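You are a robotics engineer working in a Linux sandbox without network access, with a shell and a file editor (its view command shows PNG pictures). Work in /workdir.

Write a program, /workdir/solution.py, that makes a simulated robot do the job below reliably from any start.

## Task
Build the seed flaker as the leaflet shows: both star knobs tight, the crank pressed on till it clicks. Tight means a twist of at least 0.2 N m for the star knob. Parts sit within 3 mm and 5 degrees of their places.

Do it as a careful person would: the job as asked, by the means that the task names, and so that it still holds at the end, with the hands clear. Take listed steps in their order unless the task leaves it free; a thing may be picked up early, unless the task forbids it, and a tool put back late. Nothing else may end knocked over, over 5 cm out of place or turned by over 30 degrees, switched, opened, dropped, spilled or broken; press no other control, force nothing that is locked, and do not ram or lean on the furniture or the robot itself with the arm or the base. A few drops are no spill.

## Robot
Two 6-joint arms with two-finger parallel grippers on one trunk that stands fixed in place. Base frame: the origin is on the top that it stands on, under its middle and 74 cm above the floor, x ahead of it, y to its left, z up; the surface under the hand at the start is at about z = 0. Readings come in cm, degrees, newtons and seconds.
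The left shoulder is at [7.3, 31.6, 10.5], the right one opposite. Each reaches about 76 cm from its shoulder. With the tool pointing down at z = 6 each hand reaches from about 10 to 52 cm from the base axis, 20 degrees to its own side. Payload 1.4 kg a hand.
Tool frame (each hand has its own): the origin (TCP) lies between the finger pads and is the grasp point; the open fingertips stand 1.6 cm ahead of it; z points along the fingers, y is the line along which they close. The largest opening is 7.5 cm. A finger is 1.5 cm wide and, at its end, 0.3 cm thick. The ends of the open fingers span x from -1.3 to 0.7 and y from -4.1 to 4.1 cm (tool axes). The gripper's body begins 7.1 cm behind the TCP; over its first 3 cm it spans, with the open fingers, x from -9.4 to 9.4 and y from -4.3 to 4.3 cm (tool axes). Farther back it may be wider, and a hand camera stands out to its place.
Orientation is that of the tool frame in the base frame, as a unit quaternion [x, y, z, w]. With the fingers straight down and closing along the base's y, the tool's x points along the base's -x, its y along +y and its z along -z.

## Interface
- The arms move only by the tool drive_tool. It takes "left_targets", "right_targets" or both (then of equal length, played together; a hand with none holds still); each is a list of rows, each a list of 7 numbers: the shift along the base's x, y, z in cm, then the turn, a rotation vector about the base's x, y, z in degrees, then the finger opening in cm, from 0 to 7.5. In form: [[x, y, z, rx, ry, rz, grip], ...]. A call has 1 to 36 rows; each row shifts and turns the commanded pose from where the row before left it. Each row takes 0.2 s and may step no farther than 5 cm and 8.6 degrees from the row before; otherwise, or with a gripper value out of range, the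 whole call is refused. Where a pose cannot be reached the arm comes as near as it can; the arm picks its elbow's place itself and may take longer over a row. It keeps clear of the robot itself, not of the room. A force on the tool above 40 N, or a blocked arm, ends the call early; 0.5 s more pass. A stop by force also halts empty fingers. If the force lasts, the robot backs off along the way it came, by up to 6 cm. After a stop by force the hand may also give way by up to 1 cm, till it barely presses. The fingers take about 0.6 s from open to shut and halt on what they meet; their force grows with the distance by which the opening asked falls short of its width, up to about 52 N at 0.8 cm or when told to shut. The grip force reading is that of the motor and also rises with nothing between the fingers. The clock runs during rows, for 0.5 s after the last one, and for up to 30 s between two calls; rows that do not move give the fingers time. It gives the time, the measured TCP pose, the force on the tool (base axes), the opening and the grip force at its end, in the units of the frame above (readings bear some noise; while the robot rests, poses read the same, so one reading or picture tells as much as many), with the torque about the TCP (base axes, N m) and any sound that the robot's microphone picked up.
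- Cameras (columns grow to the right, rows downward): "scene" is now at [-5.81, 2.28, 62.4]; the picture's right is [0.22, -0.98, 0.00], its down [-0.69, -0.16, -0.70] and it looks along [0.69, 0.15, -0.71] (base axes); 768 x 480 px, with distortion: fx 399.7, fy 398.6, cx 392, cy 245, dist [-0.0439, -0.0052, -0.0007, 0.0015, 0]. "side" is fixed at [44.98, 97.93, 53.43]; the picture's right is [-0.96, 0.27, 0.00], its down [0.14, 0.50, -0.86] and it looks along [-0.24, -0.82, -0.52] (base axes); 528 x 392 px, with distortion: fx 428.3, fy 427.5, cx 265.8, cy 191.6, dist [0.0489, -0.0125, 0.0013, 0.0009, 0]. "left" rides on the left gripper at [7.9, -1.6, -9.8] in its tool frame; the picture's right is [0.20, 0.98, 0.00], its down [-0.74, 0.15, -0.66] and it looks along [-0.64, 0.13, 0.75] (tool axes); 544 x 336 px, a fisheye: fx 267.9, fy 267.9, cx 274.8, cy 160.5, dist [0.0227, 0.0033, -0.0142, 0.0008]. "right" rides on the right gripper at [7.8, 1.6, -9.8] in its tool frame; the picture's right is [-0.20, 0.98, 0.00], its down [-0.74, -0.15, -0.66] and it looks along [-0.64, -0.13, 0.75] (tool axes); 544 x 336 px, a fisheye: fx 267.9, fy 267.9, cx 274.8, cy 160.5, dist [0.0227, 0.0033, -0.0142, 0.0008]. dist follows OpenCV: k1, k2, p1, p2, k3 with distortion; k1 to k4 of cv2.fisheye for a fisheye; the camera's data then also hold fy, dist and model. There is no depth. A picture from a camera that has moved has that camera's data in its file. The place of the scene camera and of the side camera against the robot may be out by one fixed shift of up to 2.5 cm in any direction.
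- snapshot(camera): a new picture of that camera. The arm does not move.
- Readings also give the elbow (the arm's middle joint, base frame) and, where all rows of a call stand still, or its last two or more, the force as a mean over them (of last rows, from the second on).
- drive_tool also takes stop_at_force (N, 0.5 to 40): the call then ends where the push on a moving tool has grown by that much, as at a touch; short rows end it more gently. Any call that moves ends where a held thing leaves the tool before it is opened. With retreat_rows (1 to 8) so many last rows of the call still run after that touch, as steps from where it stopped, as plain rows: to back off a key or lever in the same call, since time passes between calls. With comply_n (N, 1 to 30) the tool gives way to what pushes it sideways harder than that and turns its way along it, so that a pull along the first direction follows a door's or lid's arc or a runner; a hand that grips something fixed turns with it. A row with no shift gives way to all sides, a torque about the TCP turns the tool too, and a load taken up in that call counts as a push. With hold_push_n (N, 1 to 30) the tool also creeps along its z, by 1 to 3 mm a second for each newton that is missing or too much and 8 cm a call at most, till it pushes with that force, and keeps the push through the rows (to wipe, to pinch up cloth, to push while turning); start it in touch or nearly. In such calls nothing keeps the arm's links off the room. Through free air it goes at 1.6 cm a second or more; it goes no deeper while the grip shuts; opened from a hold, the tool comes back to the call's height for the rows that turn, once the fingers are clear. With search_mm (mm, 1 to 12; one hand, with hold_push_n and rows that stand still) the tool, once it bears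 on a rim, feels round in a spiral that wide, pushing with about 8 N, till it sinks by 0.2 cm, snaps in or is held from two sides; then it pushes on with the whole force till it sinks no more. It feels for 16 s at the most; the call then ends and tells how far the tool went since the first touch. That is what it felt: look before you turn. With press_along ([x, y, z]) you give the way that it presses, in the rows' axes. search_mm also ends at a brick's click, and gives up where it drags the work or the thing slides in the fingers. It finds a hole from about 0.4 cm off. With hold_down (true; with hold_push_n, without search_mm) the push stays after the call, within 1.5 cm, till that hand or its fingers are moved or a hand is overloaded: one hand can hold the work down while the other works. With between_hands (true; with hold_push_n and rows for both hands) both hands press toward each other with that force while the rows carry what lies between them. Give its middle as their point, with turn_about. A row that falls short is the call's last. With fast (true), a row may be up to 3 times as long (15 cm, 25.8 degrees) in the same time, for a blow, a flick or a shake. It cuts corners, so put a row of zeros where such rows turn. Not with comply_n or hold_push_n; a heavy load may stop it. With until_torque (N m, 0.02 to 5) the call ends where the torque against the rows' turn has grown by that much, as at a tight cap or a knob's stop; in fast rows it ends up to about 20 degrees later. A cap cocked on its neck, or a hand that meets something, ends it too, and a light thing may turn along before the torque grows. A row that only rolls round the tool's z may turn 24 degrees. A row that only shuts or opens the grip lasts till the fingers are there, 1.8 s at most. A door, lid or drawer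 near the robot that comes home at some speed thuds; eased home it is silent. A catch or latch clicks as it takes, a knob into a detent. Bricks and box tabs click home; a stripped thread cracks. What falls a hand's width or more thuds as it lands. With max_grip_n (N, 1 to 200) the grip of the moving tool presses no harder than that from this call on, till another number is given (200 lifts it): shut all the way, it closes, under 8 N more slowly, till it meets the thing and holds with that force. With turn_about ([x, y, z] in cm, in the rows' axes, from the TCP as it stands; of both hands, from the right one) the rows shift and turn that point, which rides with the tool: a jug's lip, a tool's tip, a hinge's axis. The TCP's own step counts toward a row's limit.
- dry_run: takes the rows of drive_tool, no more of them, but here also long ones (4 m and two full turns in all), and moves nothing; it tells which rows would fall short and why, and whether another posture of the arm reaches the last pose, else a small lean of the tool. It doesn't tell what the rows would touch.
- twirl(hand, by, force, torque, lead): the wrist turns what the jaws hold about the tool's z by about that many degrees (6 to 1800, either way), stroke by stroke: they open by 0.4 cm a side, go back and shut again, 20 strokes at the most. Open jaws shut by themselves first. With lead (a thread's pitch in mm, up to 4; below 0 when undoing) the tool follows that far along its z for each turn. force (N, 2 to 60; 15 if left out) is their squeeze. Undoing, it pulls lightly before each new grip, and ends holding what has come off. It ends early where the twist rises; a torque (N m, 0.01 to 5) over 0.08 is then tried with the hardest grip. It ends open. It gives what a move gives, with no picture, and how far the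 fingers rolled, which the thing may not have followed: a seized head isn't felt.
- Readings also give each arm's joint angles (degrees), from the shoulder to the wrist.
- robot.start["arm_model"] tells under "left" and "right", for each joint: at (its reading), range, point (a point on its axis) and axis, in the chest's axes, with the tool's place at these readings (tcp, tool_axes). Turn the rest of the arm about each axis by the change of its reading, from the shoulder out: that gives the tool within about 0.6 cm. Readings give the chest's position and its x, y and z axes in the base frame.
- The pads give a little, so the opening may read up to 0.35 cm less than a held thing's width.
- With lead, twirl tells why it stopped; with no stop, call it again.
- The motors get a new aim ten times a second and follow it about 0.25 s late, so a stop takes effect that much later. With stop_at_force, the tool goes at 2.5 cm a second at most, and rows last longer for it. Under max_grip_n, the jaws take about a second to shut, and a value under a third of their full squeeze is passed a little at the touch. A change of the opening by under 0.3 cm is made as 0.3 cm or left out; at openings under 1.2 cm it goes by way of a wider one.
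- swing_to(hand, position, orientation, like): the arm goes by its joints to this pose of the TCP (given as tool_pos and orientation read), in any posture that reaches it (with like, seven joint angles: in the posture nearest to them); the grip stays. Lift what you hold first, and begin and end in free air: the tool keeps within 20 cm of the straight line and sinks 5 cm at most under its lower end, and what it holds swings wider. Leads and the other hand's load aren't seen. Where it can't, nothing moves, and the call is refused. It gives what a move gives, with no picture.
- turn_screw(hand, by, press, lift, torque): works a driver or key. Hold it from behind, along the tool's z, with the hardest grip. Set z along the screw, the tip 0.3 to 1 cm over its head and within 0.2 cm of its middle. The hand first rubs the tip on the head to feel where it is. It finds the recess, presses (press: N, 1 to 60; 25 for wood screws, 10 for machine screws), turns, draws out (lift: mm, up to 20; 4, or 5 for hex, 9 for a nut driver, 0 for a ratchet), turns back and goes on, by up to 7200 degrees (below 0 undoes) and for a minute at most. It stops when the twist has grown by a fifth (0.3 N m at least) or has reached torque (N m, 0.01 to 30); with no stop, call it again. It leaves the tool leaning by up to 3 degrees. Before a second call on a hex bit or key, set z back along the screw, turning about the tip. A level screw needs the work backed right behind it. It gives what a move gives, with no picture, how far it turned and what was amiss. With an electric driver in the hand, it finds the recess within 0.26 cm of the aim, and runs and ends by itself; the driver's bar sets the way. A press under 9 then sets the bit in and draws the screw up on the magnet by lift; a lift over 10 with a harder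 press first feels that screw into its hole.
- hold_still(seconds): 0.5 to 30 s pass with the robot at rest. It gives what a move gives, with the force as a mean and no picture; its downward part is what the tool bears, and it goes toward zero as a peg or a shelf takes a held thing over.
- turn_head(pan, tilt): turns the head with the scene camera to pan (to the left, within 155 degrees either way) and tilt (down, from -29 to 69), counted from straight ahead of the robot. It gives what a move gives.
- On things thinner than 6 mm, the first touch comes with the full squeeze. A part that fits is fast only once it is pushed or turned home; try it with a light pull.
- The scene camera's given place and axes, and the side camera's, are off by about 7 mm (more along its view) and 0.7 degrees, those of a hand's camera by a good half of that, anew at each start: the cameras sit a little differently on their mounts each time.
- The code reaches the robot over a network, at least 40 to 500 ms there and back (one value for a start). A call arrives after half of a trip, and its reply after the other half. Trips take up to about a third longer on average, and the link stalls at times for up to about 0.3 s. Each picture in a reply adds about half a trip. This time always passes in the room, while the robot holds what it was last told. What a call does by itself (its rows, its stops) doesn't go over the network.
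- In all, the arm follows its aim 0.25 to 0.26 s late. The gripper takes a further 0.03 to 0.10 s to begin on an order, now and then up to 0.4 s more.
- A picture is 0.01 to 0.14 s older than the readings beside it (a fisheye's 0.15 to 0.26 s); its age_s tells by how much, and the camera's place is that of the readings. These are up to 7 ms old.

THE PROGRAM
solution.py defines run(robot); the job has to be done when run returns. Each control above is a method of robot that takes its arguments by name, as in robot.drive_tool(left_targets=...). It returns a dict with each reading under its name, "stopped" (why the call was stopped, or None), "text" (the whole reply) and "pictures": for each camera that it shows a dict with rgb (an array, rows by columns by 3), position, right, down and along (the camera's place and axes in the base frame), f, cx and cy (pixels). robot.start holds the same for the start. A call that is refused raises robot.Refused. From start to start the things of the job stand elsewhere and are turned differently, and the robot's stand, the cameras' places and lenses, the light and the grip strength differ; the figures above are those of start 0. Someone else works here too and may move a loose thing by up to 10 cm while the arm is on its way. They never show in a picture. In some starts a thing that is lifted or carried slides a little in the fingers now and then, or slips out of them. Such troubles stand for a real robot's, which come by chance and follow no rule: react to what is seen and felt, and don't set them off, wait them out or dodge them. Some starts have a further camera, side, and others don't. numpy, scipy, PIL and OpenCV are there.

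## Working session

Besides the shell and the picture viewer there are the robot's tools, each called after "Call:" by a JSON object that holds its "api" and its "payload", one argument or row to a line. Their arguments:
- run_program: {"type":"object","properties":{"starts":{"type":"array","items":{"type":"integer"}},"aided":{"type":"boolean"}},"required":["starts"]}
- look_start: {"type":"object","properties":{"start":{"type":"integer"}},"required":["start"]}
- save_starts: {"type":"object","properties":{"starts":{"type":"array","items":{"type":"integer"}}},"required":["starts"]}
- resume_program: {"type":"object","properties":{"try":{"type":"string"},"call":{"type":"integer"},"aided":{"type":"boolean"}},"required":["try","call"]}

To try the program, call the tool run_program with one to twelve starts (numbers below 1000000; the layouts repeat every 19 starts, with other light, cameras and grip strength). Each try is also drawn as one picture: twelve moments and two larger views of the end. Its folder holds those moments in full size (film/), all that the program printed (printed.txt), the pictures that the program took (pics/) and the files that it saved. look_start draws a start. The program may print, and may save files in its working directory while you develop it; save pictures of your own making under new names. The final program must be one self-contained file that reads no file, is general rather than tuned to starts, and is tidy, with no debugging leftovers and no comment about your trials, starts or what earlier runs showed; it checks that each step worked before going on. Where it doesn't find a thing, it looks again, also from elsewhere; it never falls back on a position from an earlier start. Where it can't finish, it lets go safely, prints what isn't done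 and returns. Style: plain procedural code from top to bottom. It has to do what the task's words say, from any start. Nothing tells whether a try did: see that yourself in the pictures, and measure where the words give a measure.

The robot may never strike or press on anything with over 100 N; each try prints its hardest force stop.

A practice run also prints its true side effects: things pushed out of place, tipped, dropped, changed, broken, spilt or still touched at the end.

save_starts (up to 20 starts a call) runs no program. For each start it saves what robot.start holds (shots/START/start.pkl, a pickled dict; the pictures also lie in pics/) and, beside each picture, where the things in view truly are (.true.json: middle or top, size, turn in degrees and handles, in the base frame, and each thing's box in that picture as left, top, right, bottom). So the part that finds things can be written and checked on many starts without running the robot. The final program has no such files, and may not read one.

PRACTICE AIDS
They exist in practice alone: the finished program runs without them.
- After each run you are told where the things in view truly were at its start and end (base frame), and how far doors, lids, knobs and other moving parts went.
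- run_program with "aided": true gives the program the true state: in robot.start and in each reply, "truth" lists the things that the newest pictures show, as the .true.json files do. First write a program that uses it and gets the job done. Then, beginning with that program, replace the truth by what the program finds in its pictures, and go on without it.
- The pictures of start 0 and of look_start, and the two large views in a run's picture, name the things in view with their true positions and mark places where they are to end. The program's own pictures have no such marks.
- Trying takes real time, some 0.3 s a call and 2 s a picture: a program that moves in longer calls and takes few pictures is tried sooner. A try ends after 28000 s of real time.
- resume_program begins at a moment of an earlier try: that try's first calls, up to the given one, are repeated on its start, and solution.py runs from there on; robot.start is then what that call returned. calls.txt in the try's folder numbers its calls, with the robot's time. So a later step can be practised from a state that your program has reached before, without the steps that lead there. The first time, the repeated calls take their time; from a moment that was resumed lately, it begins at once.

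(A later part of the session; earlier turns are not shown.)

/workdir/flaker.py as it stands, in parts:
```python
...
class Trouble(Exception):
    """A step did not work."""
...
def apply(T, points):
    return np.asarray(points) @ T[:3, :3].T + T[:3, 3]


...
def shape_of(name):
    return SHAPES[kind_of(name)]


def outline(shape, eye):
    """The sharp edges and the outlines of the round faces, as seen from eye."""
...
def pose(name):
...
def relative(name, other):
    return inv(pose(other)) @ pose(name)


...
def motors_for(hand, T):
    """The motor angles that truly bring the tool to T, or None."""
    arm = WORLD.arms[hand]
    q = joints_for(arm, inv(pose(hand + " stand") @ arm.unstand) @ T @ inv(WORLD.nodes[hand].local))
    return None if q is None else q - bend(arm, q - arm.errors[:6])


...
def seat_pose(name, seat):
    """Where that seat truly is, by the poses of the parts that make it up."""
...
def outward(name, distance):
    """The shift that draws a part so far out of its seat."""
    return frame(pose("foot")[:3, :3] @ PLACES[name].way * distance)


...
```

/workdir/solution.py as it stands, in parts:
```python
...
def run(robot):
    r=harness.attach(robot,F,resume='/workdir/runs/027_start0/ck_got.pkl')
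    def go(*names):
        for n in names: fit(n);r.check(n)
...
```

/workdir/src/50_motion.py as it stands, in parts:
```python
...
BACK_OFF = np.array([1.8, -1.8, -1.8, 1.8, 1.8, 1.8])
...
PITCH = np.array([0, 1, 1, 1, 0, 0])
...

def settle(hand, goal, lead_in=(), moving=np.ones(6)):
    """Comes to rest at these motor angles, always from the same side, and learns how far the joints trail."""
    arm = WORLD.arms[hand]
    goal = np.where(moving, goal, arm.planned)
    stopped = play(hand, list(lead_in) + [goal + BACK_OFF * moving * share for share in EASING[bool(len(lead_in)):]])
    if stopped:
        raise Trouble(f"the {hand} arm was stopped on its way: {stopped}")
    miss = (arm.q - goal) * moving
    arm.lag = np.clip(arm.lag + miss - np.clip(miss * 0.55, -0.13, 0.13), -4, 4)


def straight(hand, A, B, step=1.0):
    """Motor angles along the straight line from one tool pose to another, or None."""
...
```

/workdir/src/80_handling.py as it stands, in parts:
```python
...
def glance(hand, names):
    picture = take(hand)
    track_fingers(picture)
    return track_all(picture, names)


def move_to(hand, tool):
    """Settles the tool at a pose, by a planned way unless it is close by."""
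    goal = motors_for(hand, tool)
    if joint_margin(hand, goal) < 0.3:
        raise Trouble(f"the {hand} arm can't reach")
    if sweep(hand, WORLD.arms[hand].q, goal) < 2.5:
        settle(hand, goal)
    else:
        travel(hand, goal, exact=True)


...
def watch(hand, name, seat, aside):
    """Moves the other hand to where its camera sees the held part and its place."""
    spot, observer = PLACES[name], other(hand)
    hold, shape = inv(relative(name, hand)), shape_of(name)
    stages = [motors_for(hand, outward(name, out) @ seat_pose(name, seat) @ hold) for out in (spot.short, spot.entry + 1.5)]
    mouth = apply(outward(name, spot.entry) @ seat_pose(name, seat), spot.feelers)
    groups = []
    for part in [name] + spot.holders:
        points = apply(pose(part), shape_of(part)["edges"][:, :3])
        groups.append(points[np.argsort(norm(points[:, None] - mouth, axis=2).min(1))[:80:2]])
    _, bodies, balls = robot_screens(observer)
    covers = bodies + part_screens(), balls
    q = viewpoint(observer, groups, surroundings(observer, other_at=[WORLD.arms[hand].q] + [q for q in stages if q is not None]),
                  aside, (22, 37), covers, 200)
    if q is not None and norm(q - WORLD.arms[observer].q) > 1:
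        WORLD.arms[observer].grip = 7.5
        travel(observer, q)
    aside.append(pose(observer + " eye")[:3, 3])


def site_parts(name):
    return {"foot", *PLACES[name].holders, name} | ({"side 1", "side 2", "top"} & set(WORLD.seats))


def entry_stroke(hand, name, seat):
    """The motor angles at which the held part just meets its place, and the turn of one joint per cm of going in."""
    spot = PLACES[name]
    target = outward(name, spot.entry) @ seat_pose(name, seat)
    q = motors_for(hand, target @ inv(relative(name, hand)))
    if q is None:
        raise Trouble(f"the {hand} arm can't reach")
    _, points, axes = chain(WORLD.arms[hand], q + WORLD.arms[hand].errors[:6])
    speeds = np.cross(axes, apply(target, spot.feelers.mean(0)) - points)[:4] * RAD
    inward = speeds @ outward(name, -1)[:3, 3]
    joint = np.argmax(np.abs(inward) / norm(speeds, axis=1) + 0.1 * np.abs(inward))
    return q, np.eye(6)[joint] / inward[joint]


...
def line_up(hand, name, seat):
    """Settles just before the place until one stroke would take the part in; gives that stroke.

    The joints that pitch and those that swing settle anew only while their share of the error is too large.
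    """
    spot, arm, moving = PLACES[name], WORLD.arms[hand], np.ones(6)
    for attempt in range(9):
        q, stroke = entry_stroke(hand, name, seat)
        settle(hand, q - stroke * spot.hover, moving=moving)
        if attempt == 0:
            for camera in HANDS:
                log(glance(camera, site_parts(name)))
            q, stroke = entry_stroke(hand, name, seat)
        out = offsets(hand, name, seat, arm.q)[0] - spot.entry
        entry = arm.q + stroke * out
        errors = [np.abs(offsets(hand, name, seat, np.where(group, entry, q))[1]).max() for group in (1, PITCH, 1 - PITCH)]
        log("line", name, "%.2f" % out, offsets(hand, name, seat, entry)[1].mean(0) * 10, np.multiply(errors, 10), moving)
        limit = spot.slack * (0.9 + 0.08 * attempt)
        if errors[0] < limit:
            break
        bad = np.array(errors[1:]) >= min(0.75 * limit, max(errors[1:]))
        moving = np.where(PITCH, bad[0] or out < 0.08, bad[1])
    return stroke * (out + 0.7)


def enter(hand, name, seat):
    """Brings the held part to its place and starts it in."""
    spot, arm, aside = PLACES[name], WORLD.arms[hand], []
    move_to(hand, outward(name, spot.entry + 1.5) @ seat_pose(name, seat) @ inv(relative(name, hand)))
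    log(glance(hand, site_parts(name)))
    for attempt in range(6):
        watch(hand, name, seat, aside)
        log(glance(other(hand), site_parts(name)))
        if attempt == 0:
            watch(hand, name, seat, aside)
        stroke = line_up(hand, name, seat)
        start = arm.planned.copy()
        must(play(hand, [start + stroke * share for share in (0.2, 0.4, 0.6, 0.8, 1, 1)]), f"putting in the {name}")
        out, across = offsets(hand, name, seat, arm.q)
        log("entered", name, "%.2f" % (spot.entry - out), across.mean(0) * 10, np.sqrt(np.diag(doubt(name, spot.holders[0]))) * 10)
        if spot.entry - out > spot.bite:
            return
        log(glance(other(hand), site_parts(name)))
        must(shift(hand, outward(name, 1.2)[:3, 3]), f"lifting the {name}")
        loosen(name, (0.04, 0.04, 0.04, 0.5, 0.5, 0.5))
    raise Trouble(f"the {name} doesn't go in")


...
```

View /workdir/v/leaf2.png

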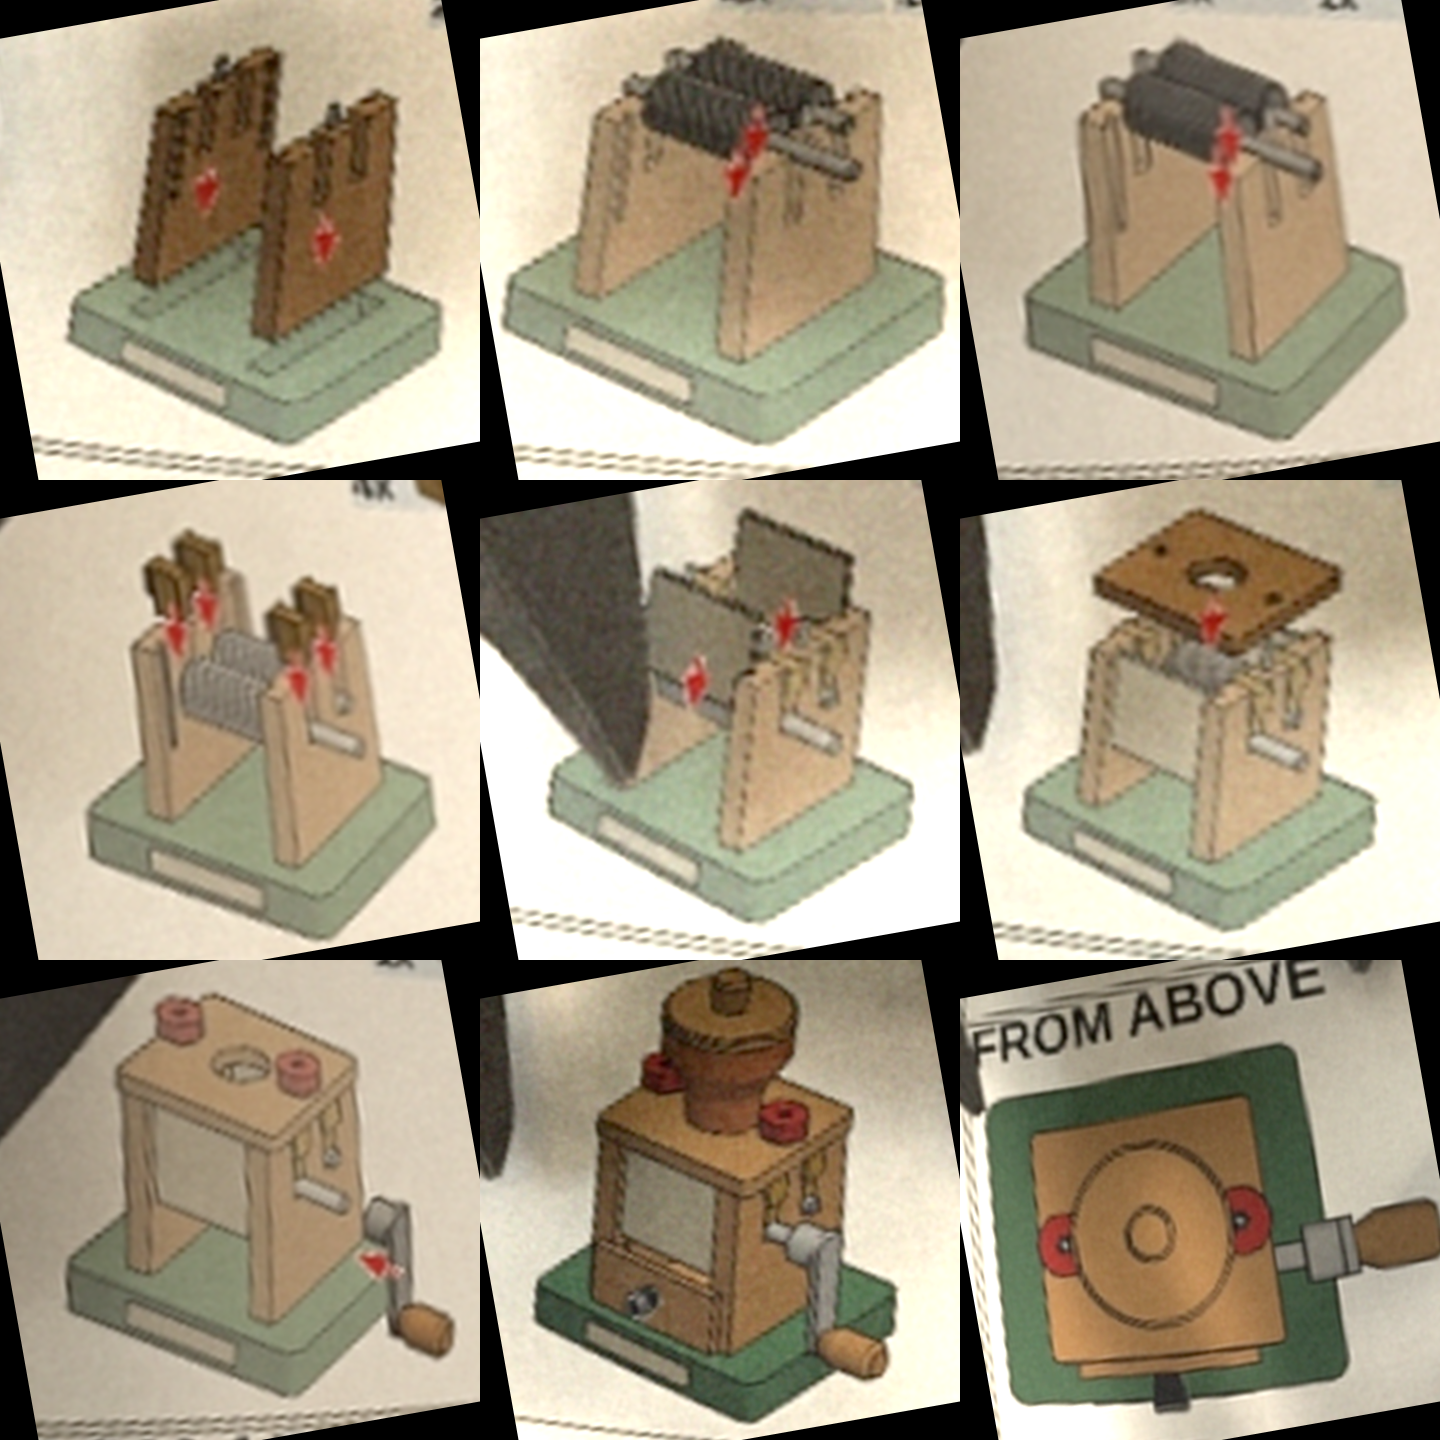

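View /workdir/v/show.jpg

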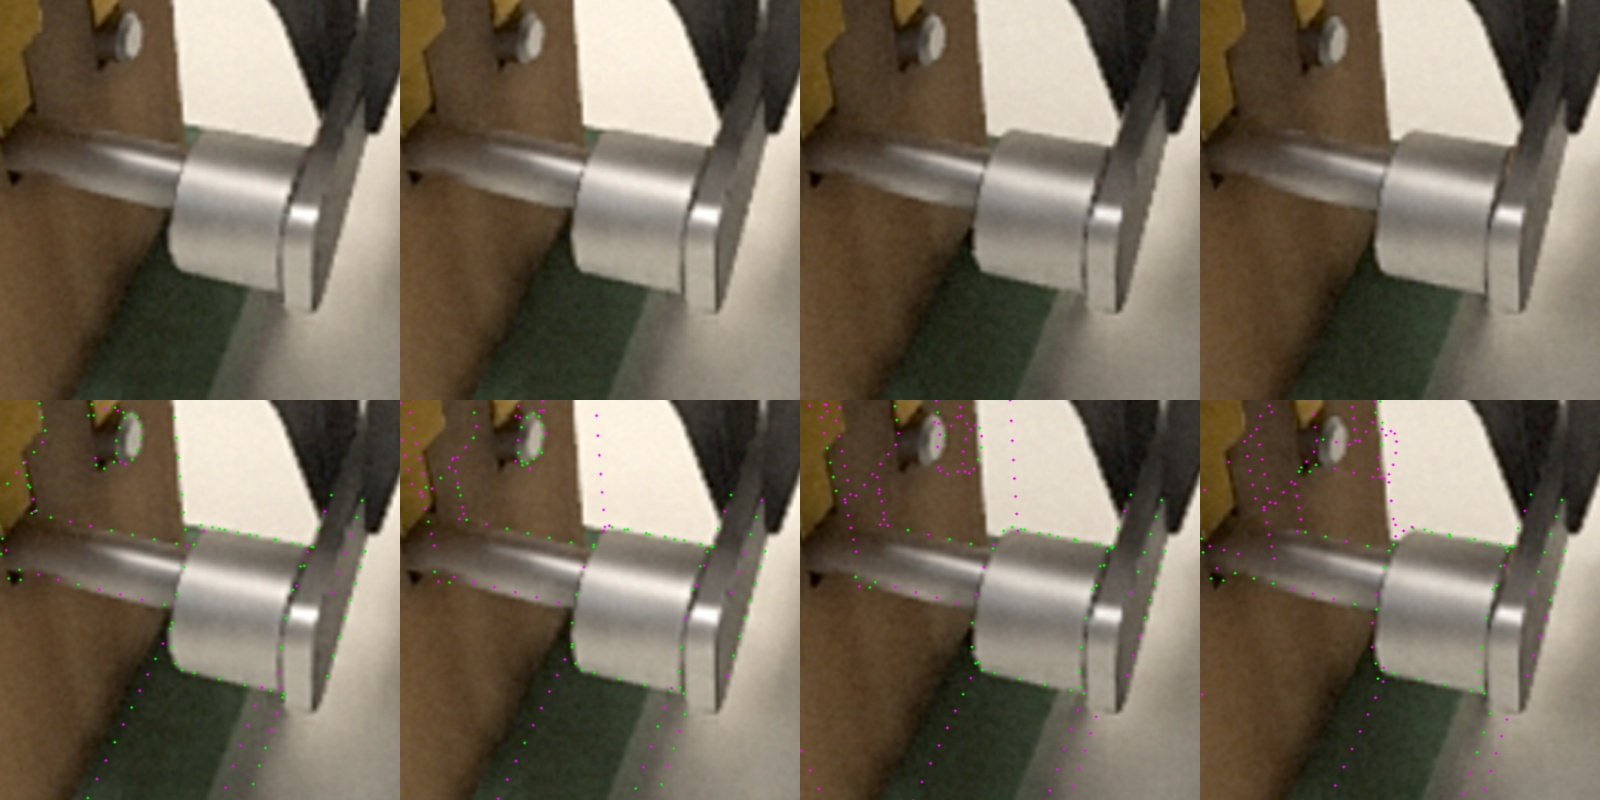

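```bash
cd /workdir; cat runs/028_start0/log.txt | cut -c1-220 | grep -v '^[0-9]*     ' | tail -45; cat crop.py show.py
```

```text
572 pic right
572 {'foot': np.True_, 'side 2': np.True_, 'top': None, 'side 1': None, 'long roller': np.True_, 'crank': np.True_}
573 drive_tool {'left_targets': 9} t=1386 ([31.88, 5.55, 10.9], [-1.8, 0.6, -0.6], 0.42)  
574 pic left
574 {'top': np.True_, 'foot': np.True_, 'long roller': np.True_, 'side 2': np.True_, 'crank': np.True_, 'side 1': np.True_}
575 pic right
575 {'foot': np.True_, 'side 2': np.True_, 'top': None, 'side 1': None, 'long roller': None, 'crank': np.True_}
575 line crank 0.10 [ 0.    1.07 -2.35] [2.35 2.4  0.47] [1. 1. 1. 1. 1. 1.]
576 drive_tool {'left_targets': 9} t=1389 ([31.8, 5.41, 11.06], [0.1, -0.8, 0.1], 0.42)  
576 line crank 0.24 [ 0.   -0.61 -0.74] [0.74 0.76 0.48] [ True  True  True  True  True  True]
577 drive_tool {'left_targets': 9} t=1392 ([31.86, 5.41, 11.24], [0.6, -0.2, 0.5], 0.42)  
577 line crank 0.24 [ 0.   -0.06  0.98] [0.98 0.97 0.13] [ True  True  True  True  True  True]
578 drive_tool {'left_targets': 9} t=1394 ([31.85, 5.37, 11.08], [-0.6, -0.6, 0.4], 0.42)  
578 line crank 0.28 [ 0.   -0.55 -0.42] [0.55 0.46 0.46] [False  True  True  True False False]
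579 drive_tool {'left_targets': 9} t=1397 ([31.93, 5.48, 11.14], [0.0, -0.5, 0.4], 0.42)  
579 line crank 0.20 [ 0.    1.04 -0.05] [1.04 0.46 0.58] [ True  True  True  True  True  True]
580 drive_tool {'left_targets': 9} t=1399 ([31.84, 5.41, 11.05], [-1.0, -1.5, 0.6], 0.42)  
580 line crank 0.25 [ 0.   -0.37 -0.82] [0.82 0.76 0.1 ] [ True  True  True  True  True  True]
581 drive_tool {'left_targets': 9} t=1402 ([31.86, 5.38, 11.25], [0.9, -1.6, 0.4], 0.42)  
581 line crank 0.28 [ 0.   -0.37  1.13] [1.13 1.08 0.38] [False  True  True  True False False]
582 drive_tool {'left_targets': 9} t=1404 ([31.84, 5.39, 11.14], [0.4, -1.2, 0.5], 0.42)  
582 line crank 0.26 [ 0.   -0.4   0.21] [0.4  0.13 0.53] [False  True  True  True False False]
583 drive_tool {'left_targets': 6} t=1406 ([31.45, 5.7, 10.98], [-0.3, -0.2, -0.6], 0.42)  
583 entered crank 0.13 [ 0.   -2.23 -0.63] [ 0.46  0.7   0.76 20.38  8.28  6.92]
583 CHECK on
584 drive_tool {'left_targets': 4} t=1407 ([31.52, 5.7, 10.97], [1.3, -3.1, -0.5], 0.42)  
585 drive_tool {'left_targets': 4} t=1409 ([31.49, 5.89, 10.9], [-0.7, -2.8, 1.2], 0.42)  
586 drive_tool {'left_targets': 4} t=1410 ([31.37, 6.05, 10.94], [1.5, -7.3, -0.4], 0.42)  
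587 pic left
588 pic right
589 drive_tool {'left_targets': 4} t=1412 ([31.33, 6.16, 10.96], [0.8, -9.8, -0.8], 0.42)  
590 drive_tool {'left_targets': 4} t=1414 ([31.3, 6.22, 10.93], [0.7, -9.8, -1.0], 0.42)  
591 drive_tool {'left_targets': 4} t=1415 ([31.25, 6.32, 10.97], [1.3, -11.9, 0.3], 0.44)  
592 pic left
593 pic right
594 drive_tool {'left_targets': 4} t=1417 ([31.18, 6.44, 11.07], [2.3, -15.7, 1.9], 0.44)  
595 drive_tool {'left_targets': 4} t=1418 ([31.16, 6.54, 11.11], [2.1, -16.6, 0.5], 0.44)  
596 drive_tool {'left_targets': 4} t=1420 ([31.12, 6.62, 11.17], [2.7, -17.0, 2.8], 0.44)  
597 pic left
598 pic right
599 drive_tool {'left_targets': 4} t=1422 ([31.05, 6.75, 11.22], [2.6, -21.6, 1.5], 0.44)  
600 drive_tool {'left_targets': 4} t=1423 ([31.0, 6.92, 11.3], [2.4, -24.1, 2.1], 0.44)  
601 pic left
602 pic right
602 CHECK pushed
import sys,glob,harness,flaker as F,dbg,cv2,numpy as np
# crop.py run part half_px n...: zoomed crops about a part's origin, raw above and overlay below
run=glob.glob(f'runs/{sys.argv[1]}*')[0];part=sys.argv[2];h=int(sys.argv[3]);ims=[]
for n in sys.argv[4:]:
    p=harness.load(F,f'{run}/st/{int(n):04d}.pkl');z=4
    F.track_all(p,[k for k in F.WORLD.found if F.norm(F.middle_of(k)-F.middle_of(part))<12])
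    u,v=F.to_pixels(p.lens,F.apply(F.inv(F.pose(p.eye)),F.pose(part)[:3,3]))
    raw=cv2.resize(dbg.bright(p.lens['rgb']),None,fx=z,fy=z,interpolation=cv2.INTER_CUBIC);ov=dbg.overlay(p,None,z)
    if p.camera!='scene': ov=cv2.rotate(ov,cv2.ROTATE_180)
    c=[cv2.resize(cv2.getRectSubPix(i,(2*h*z,2*h*z),(float(u*z),float(v*z))),(400,400),interpolation=cv2.INTER_AREA) for i in (raw,ov)]
    ims.append(np.vstack([cv2.rotate(i,cv2.ROTATE_180) if p.camera!='scene' else i for i in c]))
cv2.imwrite('v/show.jpg',np.hstack(ims))
import sys,glob,harness,flaker as F,dbg,cv2,numpy as np
# show.py run n1 n2 ... [names]: overlays, with the state of the next saved picture when asked with +
run=glob.glob(f'runs/{sys.argv[1]}*')[0];ims=[]
names=[a for a in sys.argv[2:] if not a.isdigit()]
for n in [a for a in sys.argv[2:] if a.isdigit()]:
    p=harness.load(F,f'{run}/st/{int(n):04d}.pkl')
    raw=cv2.resize(dbg.bright(p.lens['rgb']),None,fx=1.5,fy=1.5,interpolation=cv2.INTER_CUBIC)
    if p.camera!='scene': raw=cv2.rotate(raw,cv2.ROTATE_180)
    if names and names[0]!='raw':
        F.WORLD.found|=set(names)
        for k in names: print(n,k,F.track(p,k))
    im=cv2.resize(dbg.overlay(p,None,3),(816,504),interpolation=cv2.INTER_AREA)
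    ims.append(np.hstack([cv2.resize(raw,(816,504)),im]) if 'raw' not in names else cv2.resize(raw,(816,504)))
if 'raw' in names:
    ims+=[ims[0]*0]*(len(ims)%2);ims=[np.hstack(ims[i:i+2]) for i in range(0,len(ims),2)]
cv2.imwrite('v/show.jpg',np.vstack(ims))
```

```bash
cd /workdir; python3 crop.py 028 crank 45 575 588 598 602; cp v/show.jpg v/a.jpg; python3 show.py 028 574 575
```

```text
(no output)
```

View /workdir/v/a.jpg

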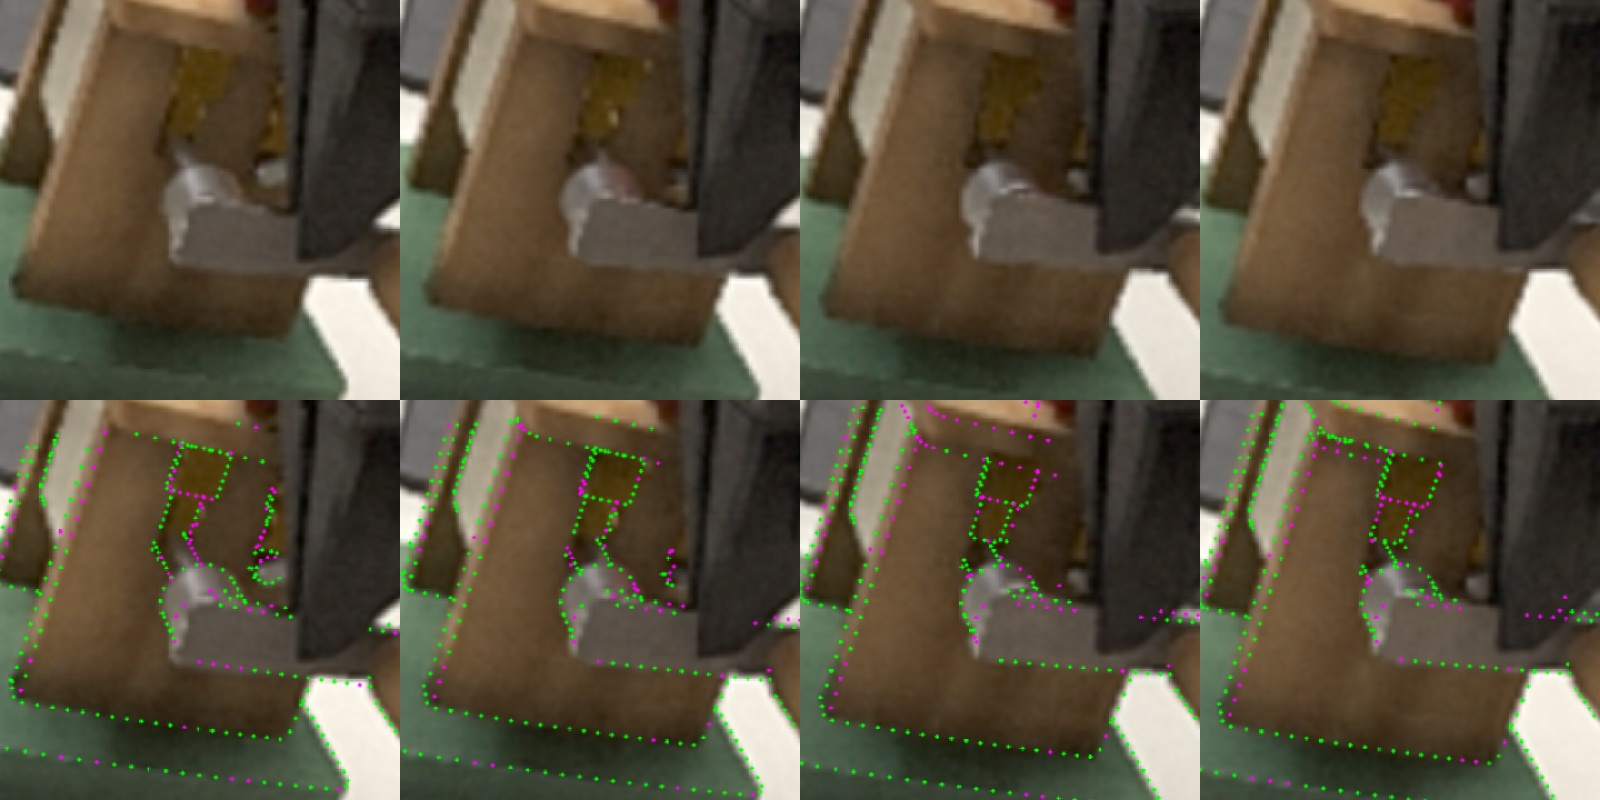

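View /workdir/v/show.jpg

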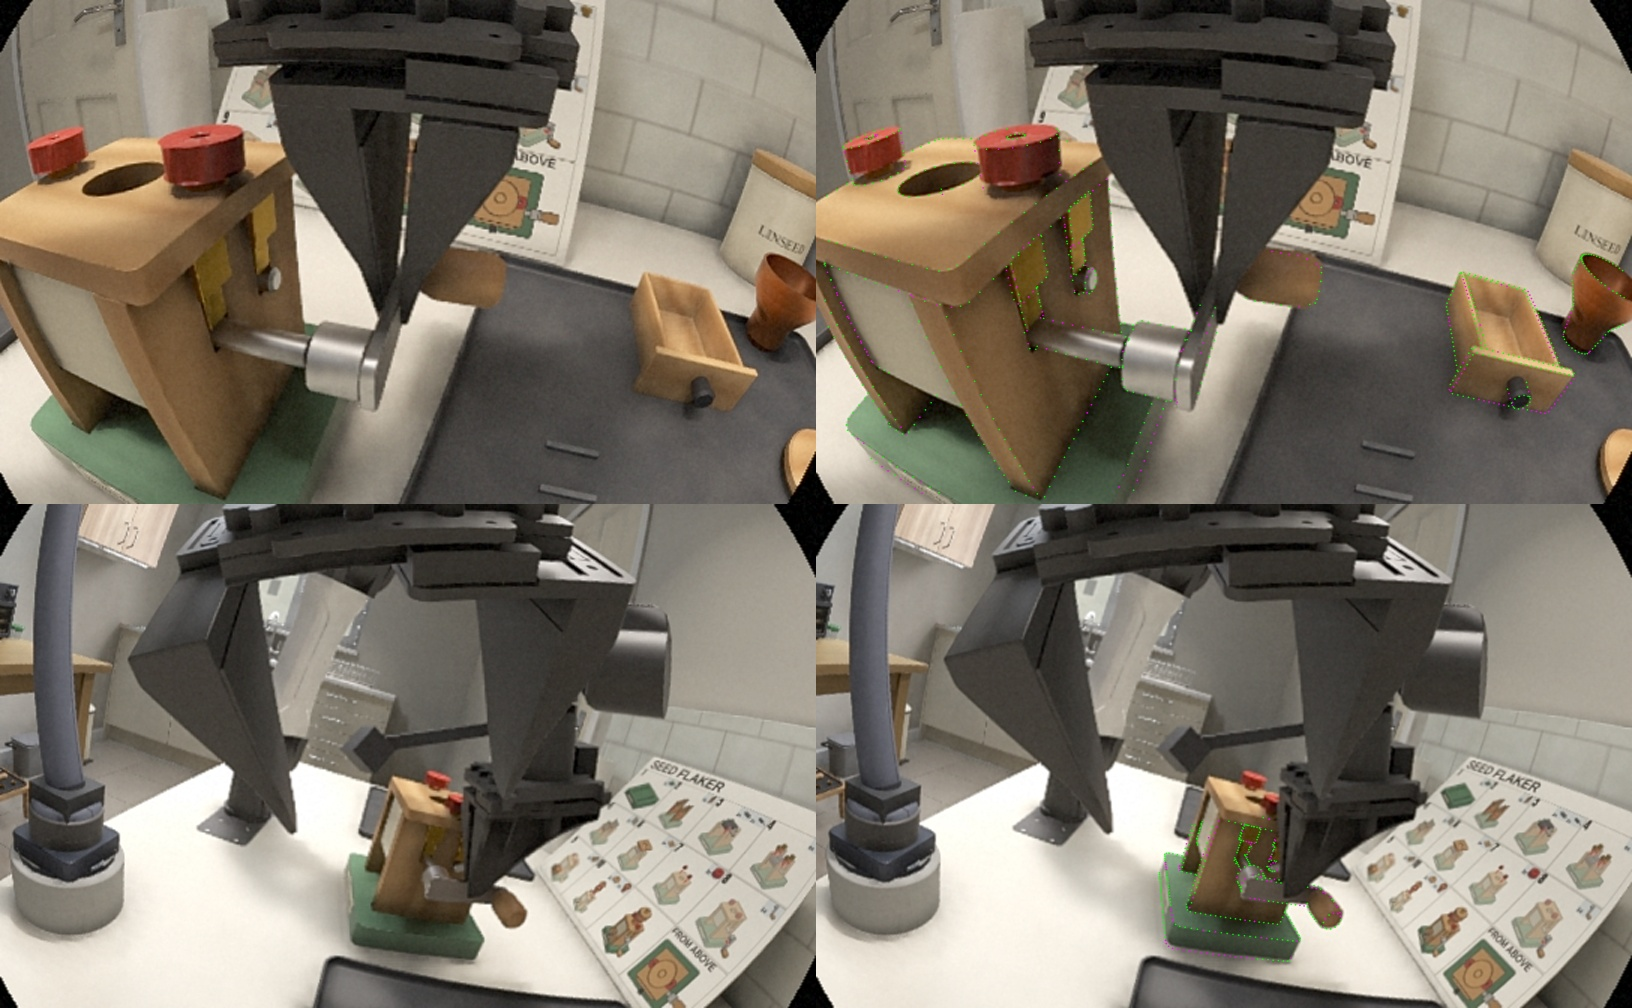

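```bash
cd /workdir; ./mk 027 got "
        n='crank';h='left';seat=PLACES[n].seats[0];arm=WORLD.arms[h];spot=PLACES[n]
        move_to(h,outward(n,spot.entry+1.0)@seat_pose(n,seat)@inv(relative(n,h)))
        for c in HANDS: glance(c,site_parts(n))
        for i in range(3):
            settle(h,motors_for(h,outward(n,spot.entry+.25)@seat_pose(n,seat)@inv(relative(n,h))))
            glance(h,site_parts(n));log('at','%.2f'%offsets(h,n,seat,arm.q)[0],offsets(h,n,seat,arm.q)[1][0],twist_of(inv(seat_pose(n,seat))@pose(n))[3:])
        r.check('near')
        st=drive(h,[arm.aim]*3,hold_push_n=18,search_mm=4,press_along=[float(x) for x in outward(n,-1)[:3,3]])
        log(WORLD.reply['text'][-600:].replace(chr(10),' / '))
        log('at','%.2f'%offsets(h,n,seat,arm.q)[0],offsets(h,n,seat,arm.q)[1][0],twist_of(inv(seat_pose(n,seat))@pose(n))[3:])
        take(h);take('right');r.check('pushed')
"
```

```text
runs/027_start0 568
```

Call:
{"api": "resume_program", "payload": {
  "try": "027_start0",
  "call": 568
}}

```text
start 0: the program ran to its end; ended at 1403 s after 12 calls; force stops 0; side effects: fl crank is still touched; fl knob1 is still touched; picture: runs/029_start0/film.png
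truly, at the start (base frame, cm): flaker foot middle [40.7, 20.4, 1.3], turned 85.0 degrees; flaker side middle [44.5, 45.5, 7.0], turned -90.0 degrees; guard panel middle [42.0, 55.2, 3.4], turned -90.0 degrees; bearing block middle [33.0, 44.0, 1.9], turned -90.0 degrees; bearing block middle [27.0, 44.0, 1.9], turned -90.0 degrees; flaker side middle [44.5, 39.0, 7.0], turned 90.0 degrees; guard panel middle [47.5, 55.2, 3.4], turned -90.0 degrees; bearing block middle [33.0, 38.2, 1.9], turned -90.0 degrees; bearing block middle [27.0, 38.2, 1.9], turned -90.0 degrees; long roller middle [26.5, -4.4, 2.0], turned 0.0 degrees; short roller middle [33.2, -3.0, 2.0], turned 0.0 degrees; flaker top middle [30.5, 54.5, 1.9], turned -90.0 degrees; seed hopper middle [49.7, -21.7, 3.9], turned -171.0 degrees; hopper lid middle [34.8, -22.0, 2.1], turned -90.0 degrees; flake drawer middle [44.4, -11.0, 2.2], turned -90.0 degrees; star knob middle [26.0, -17.5, 1.2], turned -90.0 degrees
truly, at the end (base frame, cm): flaker foot middle [29.2, 16.1, 1.3], turned -81.0 degrees; flaker side middle [28.5, 20.0, 7.6], turned -80.0 degrees; guard panel middle [33.0, 16.7, 9.4], turned 99.0 degrees; bearing block middle [28.2, 11.9, 10.9], turned -81.0 degrees; bearing block middle [26.9, 19.8, 10.9], turned -80.0 degrees; flaker side middle [29.8, 12.1, 7.6], turned 99.0 degrees; guard panel middle [25.4, 15.5, 9.4], turned 100.0 degrees; bearing block middle [31.5, 12.4, 11.0], turned -81.0 degrees; bearing block middle [30.1, 20.3, 10.9], turned -80.0 degrees; long roller middle [27.8, 14.5, 9.0], turned -170.0 degrees; short roller middle [30.8, 16.3, 9.0], turned -170.0 degrees; flaker top middle [29.2, 16.0, 13.0], turned -80.0 degrees; seed hopper middle [49.7, -21.7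, 3.9], turned -171.0 degrees; hopper lid middle [34.8, -22.0, 2.1], turned -90.0 degrees; flake drawer middle [44.4, -11.0, 2.2], turned -90.0 degrees; star knob middle [28.5, 20.0, 14.3], turned -60.0 degrees
```

```bash
cd /workdir; W=900 ./lg 029 | grep -v ' pic '; python3 crop.py 029 crank 65 577 579
```

```text
569 l16} t=1374 ([31.83, 4.81, 10.64], [-0.4, -1.2, -0.5], 0.42) 
572 l9} t=1377 ([31.92, 5.71, 10.65], [-0.4, -0.8, -0.5], 0.42) 
574 l9} t=1380 ([31.94, 5.61, 10.91], [0.1, -0.7, 0.8], 0.42) 
576 l9} t=1383 ([31.83, 5.62, 10.79], [0.2, -0.6, 0.1], 0.42) 
577 CHECK near
578 l3, 'hold_push_n': 18, 'search_mm': 4, 'press_along': [-0.17359192089003325, 0.984815914187046, 0.0018601520485539123]} t=1403 ([31.76, 6.38, 10.26], [7.7, -10.1, 8.2], 0.42) {'the left tool went since the first touch': [0.2, 0.16, -0.04]}
580 CHECK pushed
```

View /workdir/v/show.jpg

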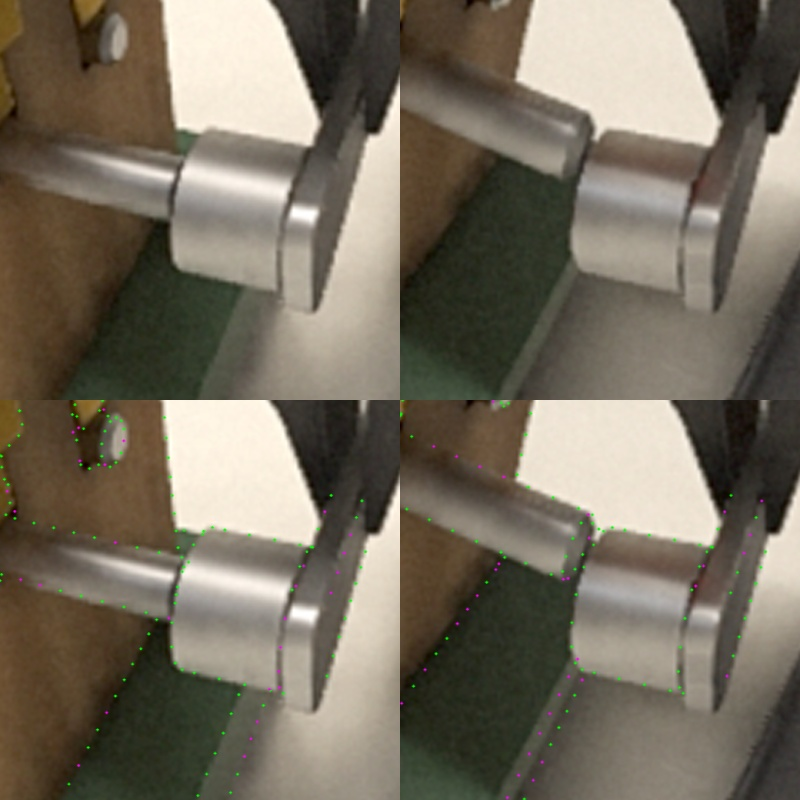

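```bash
cd /workdir; python3 - <<'E'
import re
def sub(f,a,b):
    s=open(f).read(); assert s.count(a)==1,(f,a,s.count(a)); open(f,'w').write(s.replace(a,b))
sub('src/50_motion.py','def settle(hand, goal, lead_in=(), moving=np.ones(6)):','def settle(hand, goal, lead_in=(), moving=np.ones(6), back=BACK_OFF):')
sub('src/50_motion.py','[goal + BACK_OFF * moving * share','[goal + back * moving * share')
sub('src/80_handling.py','''    """The motor angles at which the held part just meets its place, and the turn of one joint per cm of going in."""''','''    """The motor angles at which the held part just meets its place, and their change per cm of going in.

    Downward, the shoulder or the elbow does it alone, so that the other joints stay as they are.
    """''')
sub('src/80_handling.py','''        raise Trouble(f"the {hand} arm can't reach")
    _, points, axes''','''        raise Trouble(f"the {hand} arm can't reach")
    if not spot.way[2]:
        return q, q - straight(hand, target @ hold, outward(name, 1) @ target @ hold)[-1]
    _, points, axes''')
sub('src/80_handling.py','''    spot = PLACES[name]
    target = outward(name, spot.entry) @ seat_pose(name, seat)
    q = motors_for(hand, target @ inv(relative(name, hand)))''','''    spot, hold = PLACES[name], inv(relative(name, hand))
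    target = outward(name, spot.entry) @ seat_pose(name, seat)
    q = motors_for(hand, target @ hold)''')
sub('src/80_handling.py','''        settle(hand, q - stroke * spot.hover, moving=moving)''','''        back = BACK_OFF if spot.way[2] else -stroke - np.sign(stroke)
        settle(hand, q - stroke * spot.hover, moving=moving, back=back)''')
sub('src/80_handling.py','''        moving = np.where(PITCH, bad[0] or out < 0.08, bad[1])''','''        moving = np.where(PITCH, bad[0] or out < 0.08, bad[1]) | (not spot.way[2])''')
sub('src/80_handling.py','''    move_to(hand, outward(name, spot.entry + 1.5) @ seat_pose(name, seat) @ inv(relative(name, hand)))
    log(glance(hand, site_parts(name)))
''','''    move_to(hand, outward(name, spot.entry + 2.5 - spot.way[2]) @ seat_pose(name, seat) @ inv(relative(name, hand)))
    log(glance(hand, site_parts(name)))
    if not spot.way[2]:
        aside += [pose(hand + " eye")[:3, 3], (outward(name, 30) @ seat_pose(name, seat))[:3, 3]]
''')
sub('src/80_handling.py','''        points = apply(pose(part), shape_of(part)["edges"][:, :3])
''','''        points = apply(pose(part), outline(shape_of(part), 30 * UP)[:, :3])
''')
E
sed -i 's/    def go(\*names):/    log=F.log\n    def go(*names):/' mk
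./mk 027 got "
        n='crank';h='left';seat=PLACES[n].seats[0];arm=WORLD.arms[h];spot=PLACES[n];spot.bite=0.05
        log(entry_stroke(h,n,seat))
        enter(h,n,seat);r.check('on');take(h);take('right')
        for f in (0,2,4,6,8,10,12,14,16,19,22):
            out=offsets(h,n,seat,arm.q)[0]
            T=outward(n,out-.2)@seat_pose(n,seat)
            q=pressing(h,motors_for(h,T@inv(relative(n,h))),T[:3,3],outward(n,-f)[:3,3])
            st=play(h,[(q+arm.planned)/2,q,q,q]);log('push',f,'%.2f'%offsets(h,n,seat,arm.q)[0],offsets(h,n,seat,arm.q)[1],twist_of(inv(seat_pose(n,seat))@pose(n))[3:])
            if f in(4,10,16,22) or st: take(h);take('right')
            if st or 'heard' in WORLD.reply: break
        r.check('pushed')
"
```

```text
runs/027_start0 568
```

Call:
{"api": "resume_program", "payload": {
  "try": "027_start0",
  "call": 568
}}

```text
start 0: the program ran to its end; ended at 1415 s after 30 calls; force stops 0; side effects: fl crank is still touched; picture: runs/030_start0/film.png
truly, at the start (base frame, cm): flaker foot middle [40.7, 20.4, 1.3], turned 85.0 degrees; flaker side middle [44.5, 45.5, 7.0], turned -90.0 degrees; guard panel middle [42.0, 55.2, 3.4], turned -90.0 degrees; bearing block middle [33.0, 44.0, 1.9], turned -90.0 degrees; bearing block middle [27.0, 44.0, 1.9], turned -90.0 degrees; flaker side middle [44.5, 39.0, 7.0], turned 90.0 degrees; guard panel middle [47.5, 55.2, 3.4], turned -90.0 degrees; bearing block middle [33.0, 38.2, 1.9], turned -90.0 degrees; bearing block middle [27.0, 38.2, 1.9], turned -90.0 degrees; long roller middle [26.5, -4.4, 2.0], turned 0.0 degrees; short roller middle [33.2, -3.0, 2.0], turned 0.0 degrees; flaker top middle [30.5, 54.5, 1.9], turned -90.0 degrees; seed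 hopper middle [49.7, -21.7, 3.9], turned -171.0 degrees; hopper lid middle [34.8, -22.0, 2.1], turned -90.0 degrees; flake drawer middle [44.4, -11.0, 2.2], turned -90.0 degrees; star knob middle [26.0, -17.5, 1.2], turned -90.0 degrees
truly, at the end (base frame, cm): flaker foot middle [29.2, 16.0, 1.3], turned -81.0 degrees; flaker side middle [28.5, 20.1, 7.6], turned -80.0 degrees; guard panel middle [33.0, 16.9, 9.5], turned 100.0 degrees; bearing block middle [28.2, 12.1, 11.1], turned -81.0 degrees; bearing block middle [26.8, 20.0, 11.0], turned -80.0 degrees; flaker side middle [29.8, 12.3, 7.8], turned 99.0 degrees; guard panel middle [25.4, 15.7, 9.5], turned 100.0 degrees; bearing block middle [31.5, 12.6, 11.2], turned -81.0 degrees; bearing block middle [30.1, 20.5, 10.9], turned -80.0 degrees; long roller middle [27.8, 14.7, 9.1], turned -162.0 degrees; short roller middle [30.8, 16.5, 9.1], turned -163.0 degrees; flaker top middle [29.2, 16.2, 13.1], turned -80.0 degrees; seed hopper middle [49.7, -21.7, 3.9], turned -171.0 degrees; hopper lid middle [34.8, -22.0, 2.1], turned -90.0 degrees; flake drawer middle [44.4, -11.0, 2.2], turned -90.0 degrees; star knob middle [28.5, 20.3, 14.3], turned -60.0 degrees
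```

```bash
cd /workdir; W=300 ./lg 030 
```

```text
568 (array([ 45.16, 13.34, 92.88, 62.43, 105.86, 50.57]), array([-0.97, -1.84, 2.33, -0.68, -0.15, -0.98]))
569 l16} t=1374 ([32.11, 3.36, 10.61], [-0.2, -1.4, -0.3], 0.42) 
570 pic left |top q0.89 c0.89 s2 a28 |foot q0.68 c0.78 s1 a18 |foot wide q0.70 c0.80 s0 a18 |crank q0.85 c0.90 s3 a31 |side 2 q0.61 c0.87 s2 a15 |side 2 wide q0.77 c0.85 s2 a18 |long roller q0.73 c0.66 s2 a14 |side 1 q0.59 c0.65 s0 a5 
571 r28} t=1382 ([37.28, -12.69, 19.79], [-3.3, -0.4, -1.9], 7.5) 
572 pic right |foot q0.71 c0.88 s1 a17 |foot wide q0.75 c0.88 s0 a15 |side 2 q0.74 c0.69 s0 a7 |top q0.86 c0.80 s0 a3 |long roller q0.51 c0.62 s0 a5 BAD |crank q0.63 c0.82 s1 a15 |crank wide q0.79 c0.87 s2 a17 
573 l9} t=1385 ([32.01, 5.6, 10.62], [2.1, -3.0, 0.6], 0.42) 
574 pic left |top q0.86 c0.92 s1 a29 |foot q0.76 c0.80 s0 a17 |long roller q0.78 c0.92 s4 a9 |side 2 q0.76 c0.86 s1 a16 |crank q0.82 c0.88 s9 a32 |side 1 q0.64 c0.52 s0 a7 |side 1 wide q0.66 c0.52 s0 a7 
575 pic right |foot q0.71 c0.88 s0 a17 |foot wide q0.78 c0.88 s0 a14 |side 2 q0.86 c0.62 s0 a7 |top q0.79 c0.80 s0 a4 |crank q0.62 c0.89 s0 a15 |crank wide q0.70 c0.89 s1 a15 
575 line crank 0.35 [ 0. 0.01 -1.27] [1.27 1.49 0.4 ] [1. 1. 1. 1. 1. 1.]
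576 l9} t=1388 ([31.77, 5.58, 10.93], [0.8, -3.8, 0.4], 0.42) 
576 line crank 0.23 [ 0. -1.04 0.28] [1.04 0.38 0.64] [ True True True True True True]
577 l9} t=1391 ([31.86, 5.54, 10.83], [2.5, -2.7, 0.3], 0.42) 
577 line crank 0.27 [ 0. -0.13 -0.65] [0.65 0.64 0.16] [ True True True True True True]
578 l9} t=1394 ([31.91, 5.64, 10.85], [1.2, -2.8, 0.2], 0.42) 
578 line crank 0.20 [ 0. 0.48 -0.72] [0.72 0.7 0.33] [ True True True True True True]
579 l9} t=1396 ([31.85, 5.56, 10.96], [2.2, -3.2, 0.7], 0.42) 
579 line crank 0.26 [ 0. -0.3 0.64] [0.64 0.67 0.12] [ True True True True True True]
580 l9} t=1398 ([31.91, 5.55, 10.94], [2.1, -2.8, 0.9], 0.42) 
580 line crank 0.28 [0. 0.35 0.26] [0.35 0.24 0.16] [ True True True True True True]
581 l6} t=1400 ([31.92, 6.38, 10.87], [0.8, -2.6, -0.7], 0.42) 
581 entered crank 0.49 [ 0. 1.63 -0.4 ] [0.43 0.5 0.53 4.87 5.77 3.09]
581 CHECK on
582 pic left
583 pic right
584 l4} t=1402 ([31.9, 6.41, 10.83], [-1.4, 2.1, -2.9], 0.42) 
584 push 0 0.98 [[ 0. 0.14 -0.07]] [-0.04 -0.4 0.12]
585 l4} t=1404 ([31.67, 7.2, 10.75], [-0.1, -2.3, 0.4], 0.42) 
585 push 2 0.13 [[ 0. 0.03 -0.08]] [-0.35 1.33 0.19]
586 l4} t=1405 ([31.56, 7.53, 10.87], [1.7, -5.4, -2.7], 0.42) 
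586 push 4 -0.20 [[ 0. -0.01 -0.03]] [ 0.29 0.48 -0.09]
587 pic left
588 pic right
589 l4} t=1407 ([31.52, 7.7, 10.88], [2.6, -10.5, -0.5], 0.42) 
589 push 6 -0.37 [[ 0. -0.02 -0.03]] [ 0.39 0.24 -0.25]
590 l4} t=1408 ([31.51, 7.76, 10.89], [1.7, -11.5, -0.9], 0.42) 
590 push 8 -0.42 [[ 0. -0.03 -0. ]] [ 0.02 0.02 -0.28]
591 l4} t=1410 ([31.44, 7.87, 10.94], [2.2, -12.6, -0.2], 0.42) 
591 push 10 -0.54 [[ 0. -0.08 0.04]] [ 0.12 -0.11 -0.3 ]
592 pic left
593 pic right
594 l4} t=1412 ([31.43, 7.98, 10.96], [2.7, -14.0, 0.1], 0.42) 
594 push 12 -0.64 [[ 0. -0.08 0.07]] [ 0.01 -0.12 -0.3 ]
595 l4} t=1413 ([31.36, 8.08, 11.02], [3.6, -16.0, 0.2], 0.42) 
595 push 14 -0.74 [[ 0. -0.14 0.13]] [ 0.01 -0.13 -0.18]
596 l4} t=1415 ([31.31, 8.25, 11.04], [1.8, -18.0, 0.9], 0.44) {'heard': 'snap'}
596 push 16 -0.92 [[ 0. -0.16 0.16]] [-0.09 -0.02 -0.16]
597 pic left
598 pic right
598 CHECK pushed
```

```bash
cd /workdir; python3 crop.py 030 crank 65 582 587 592 597
```

```text
(no output)
```

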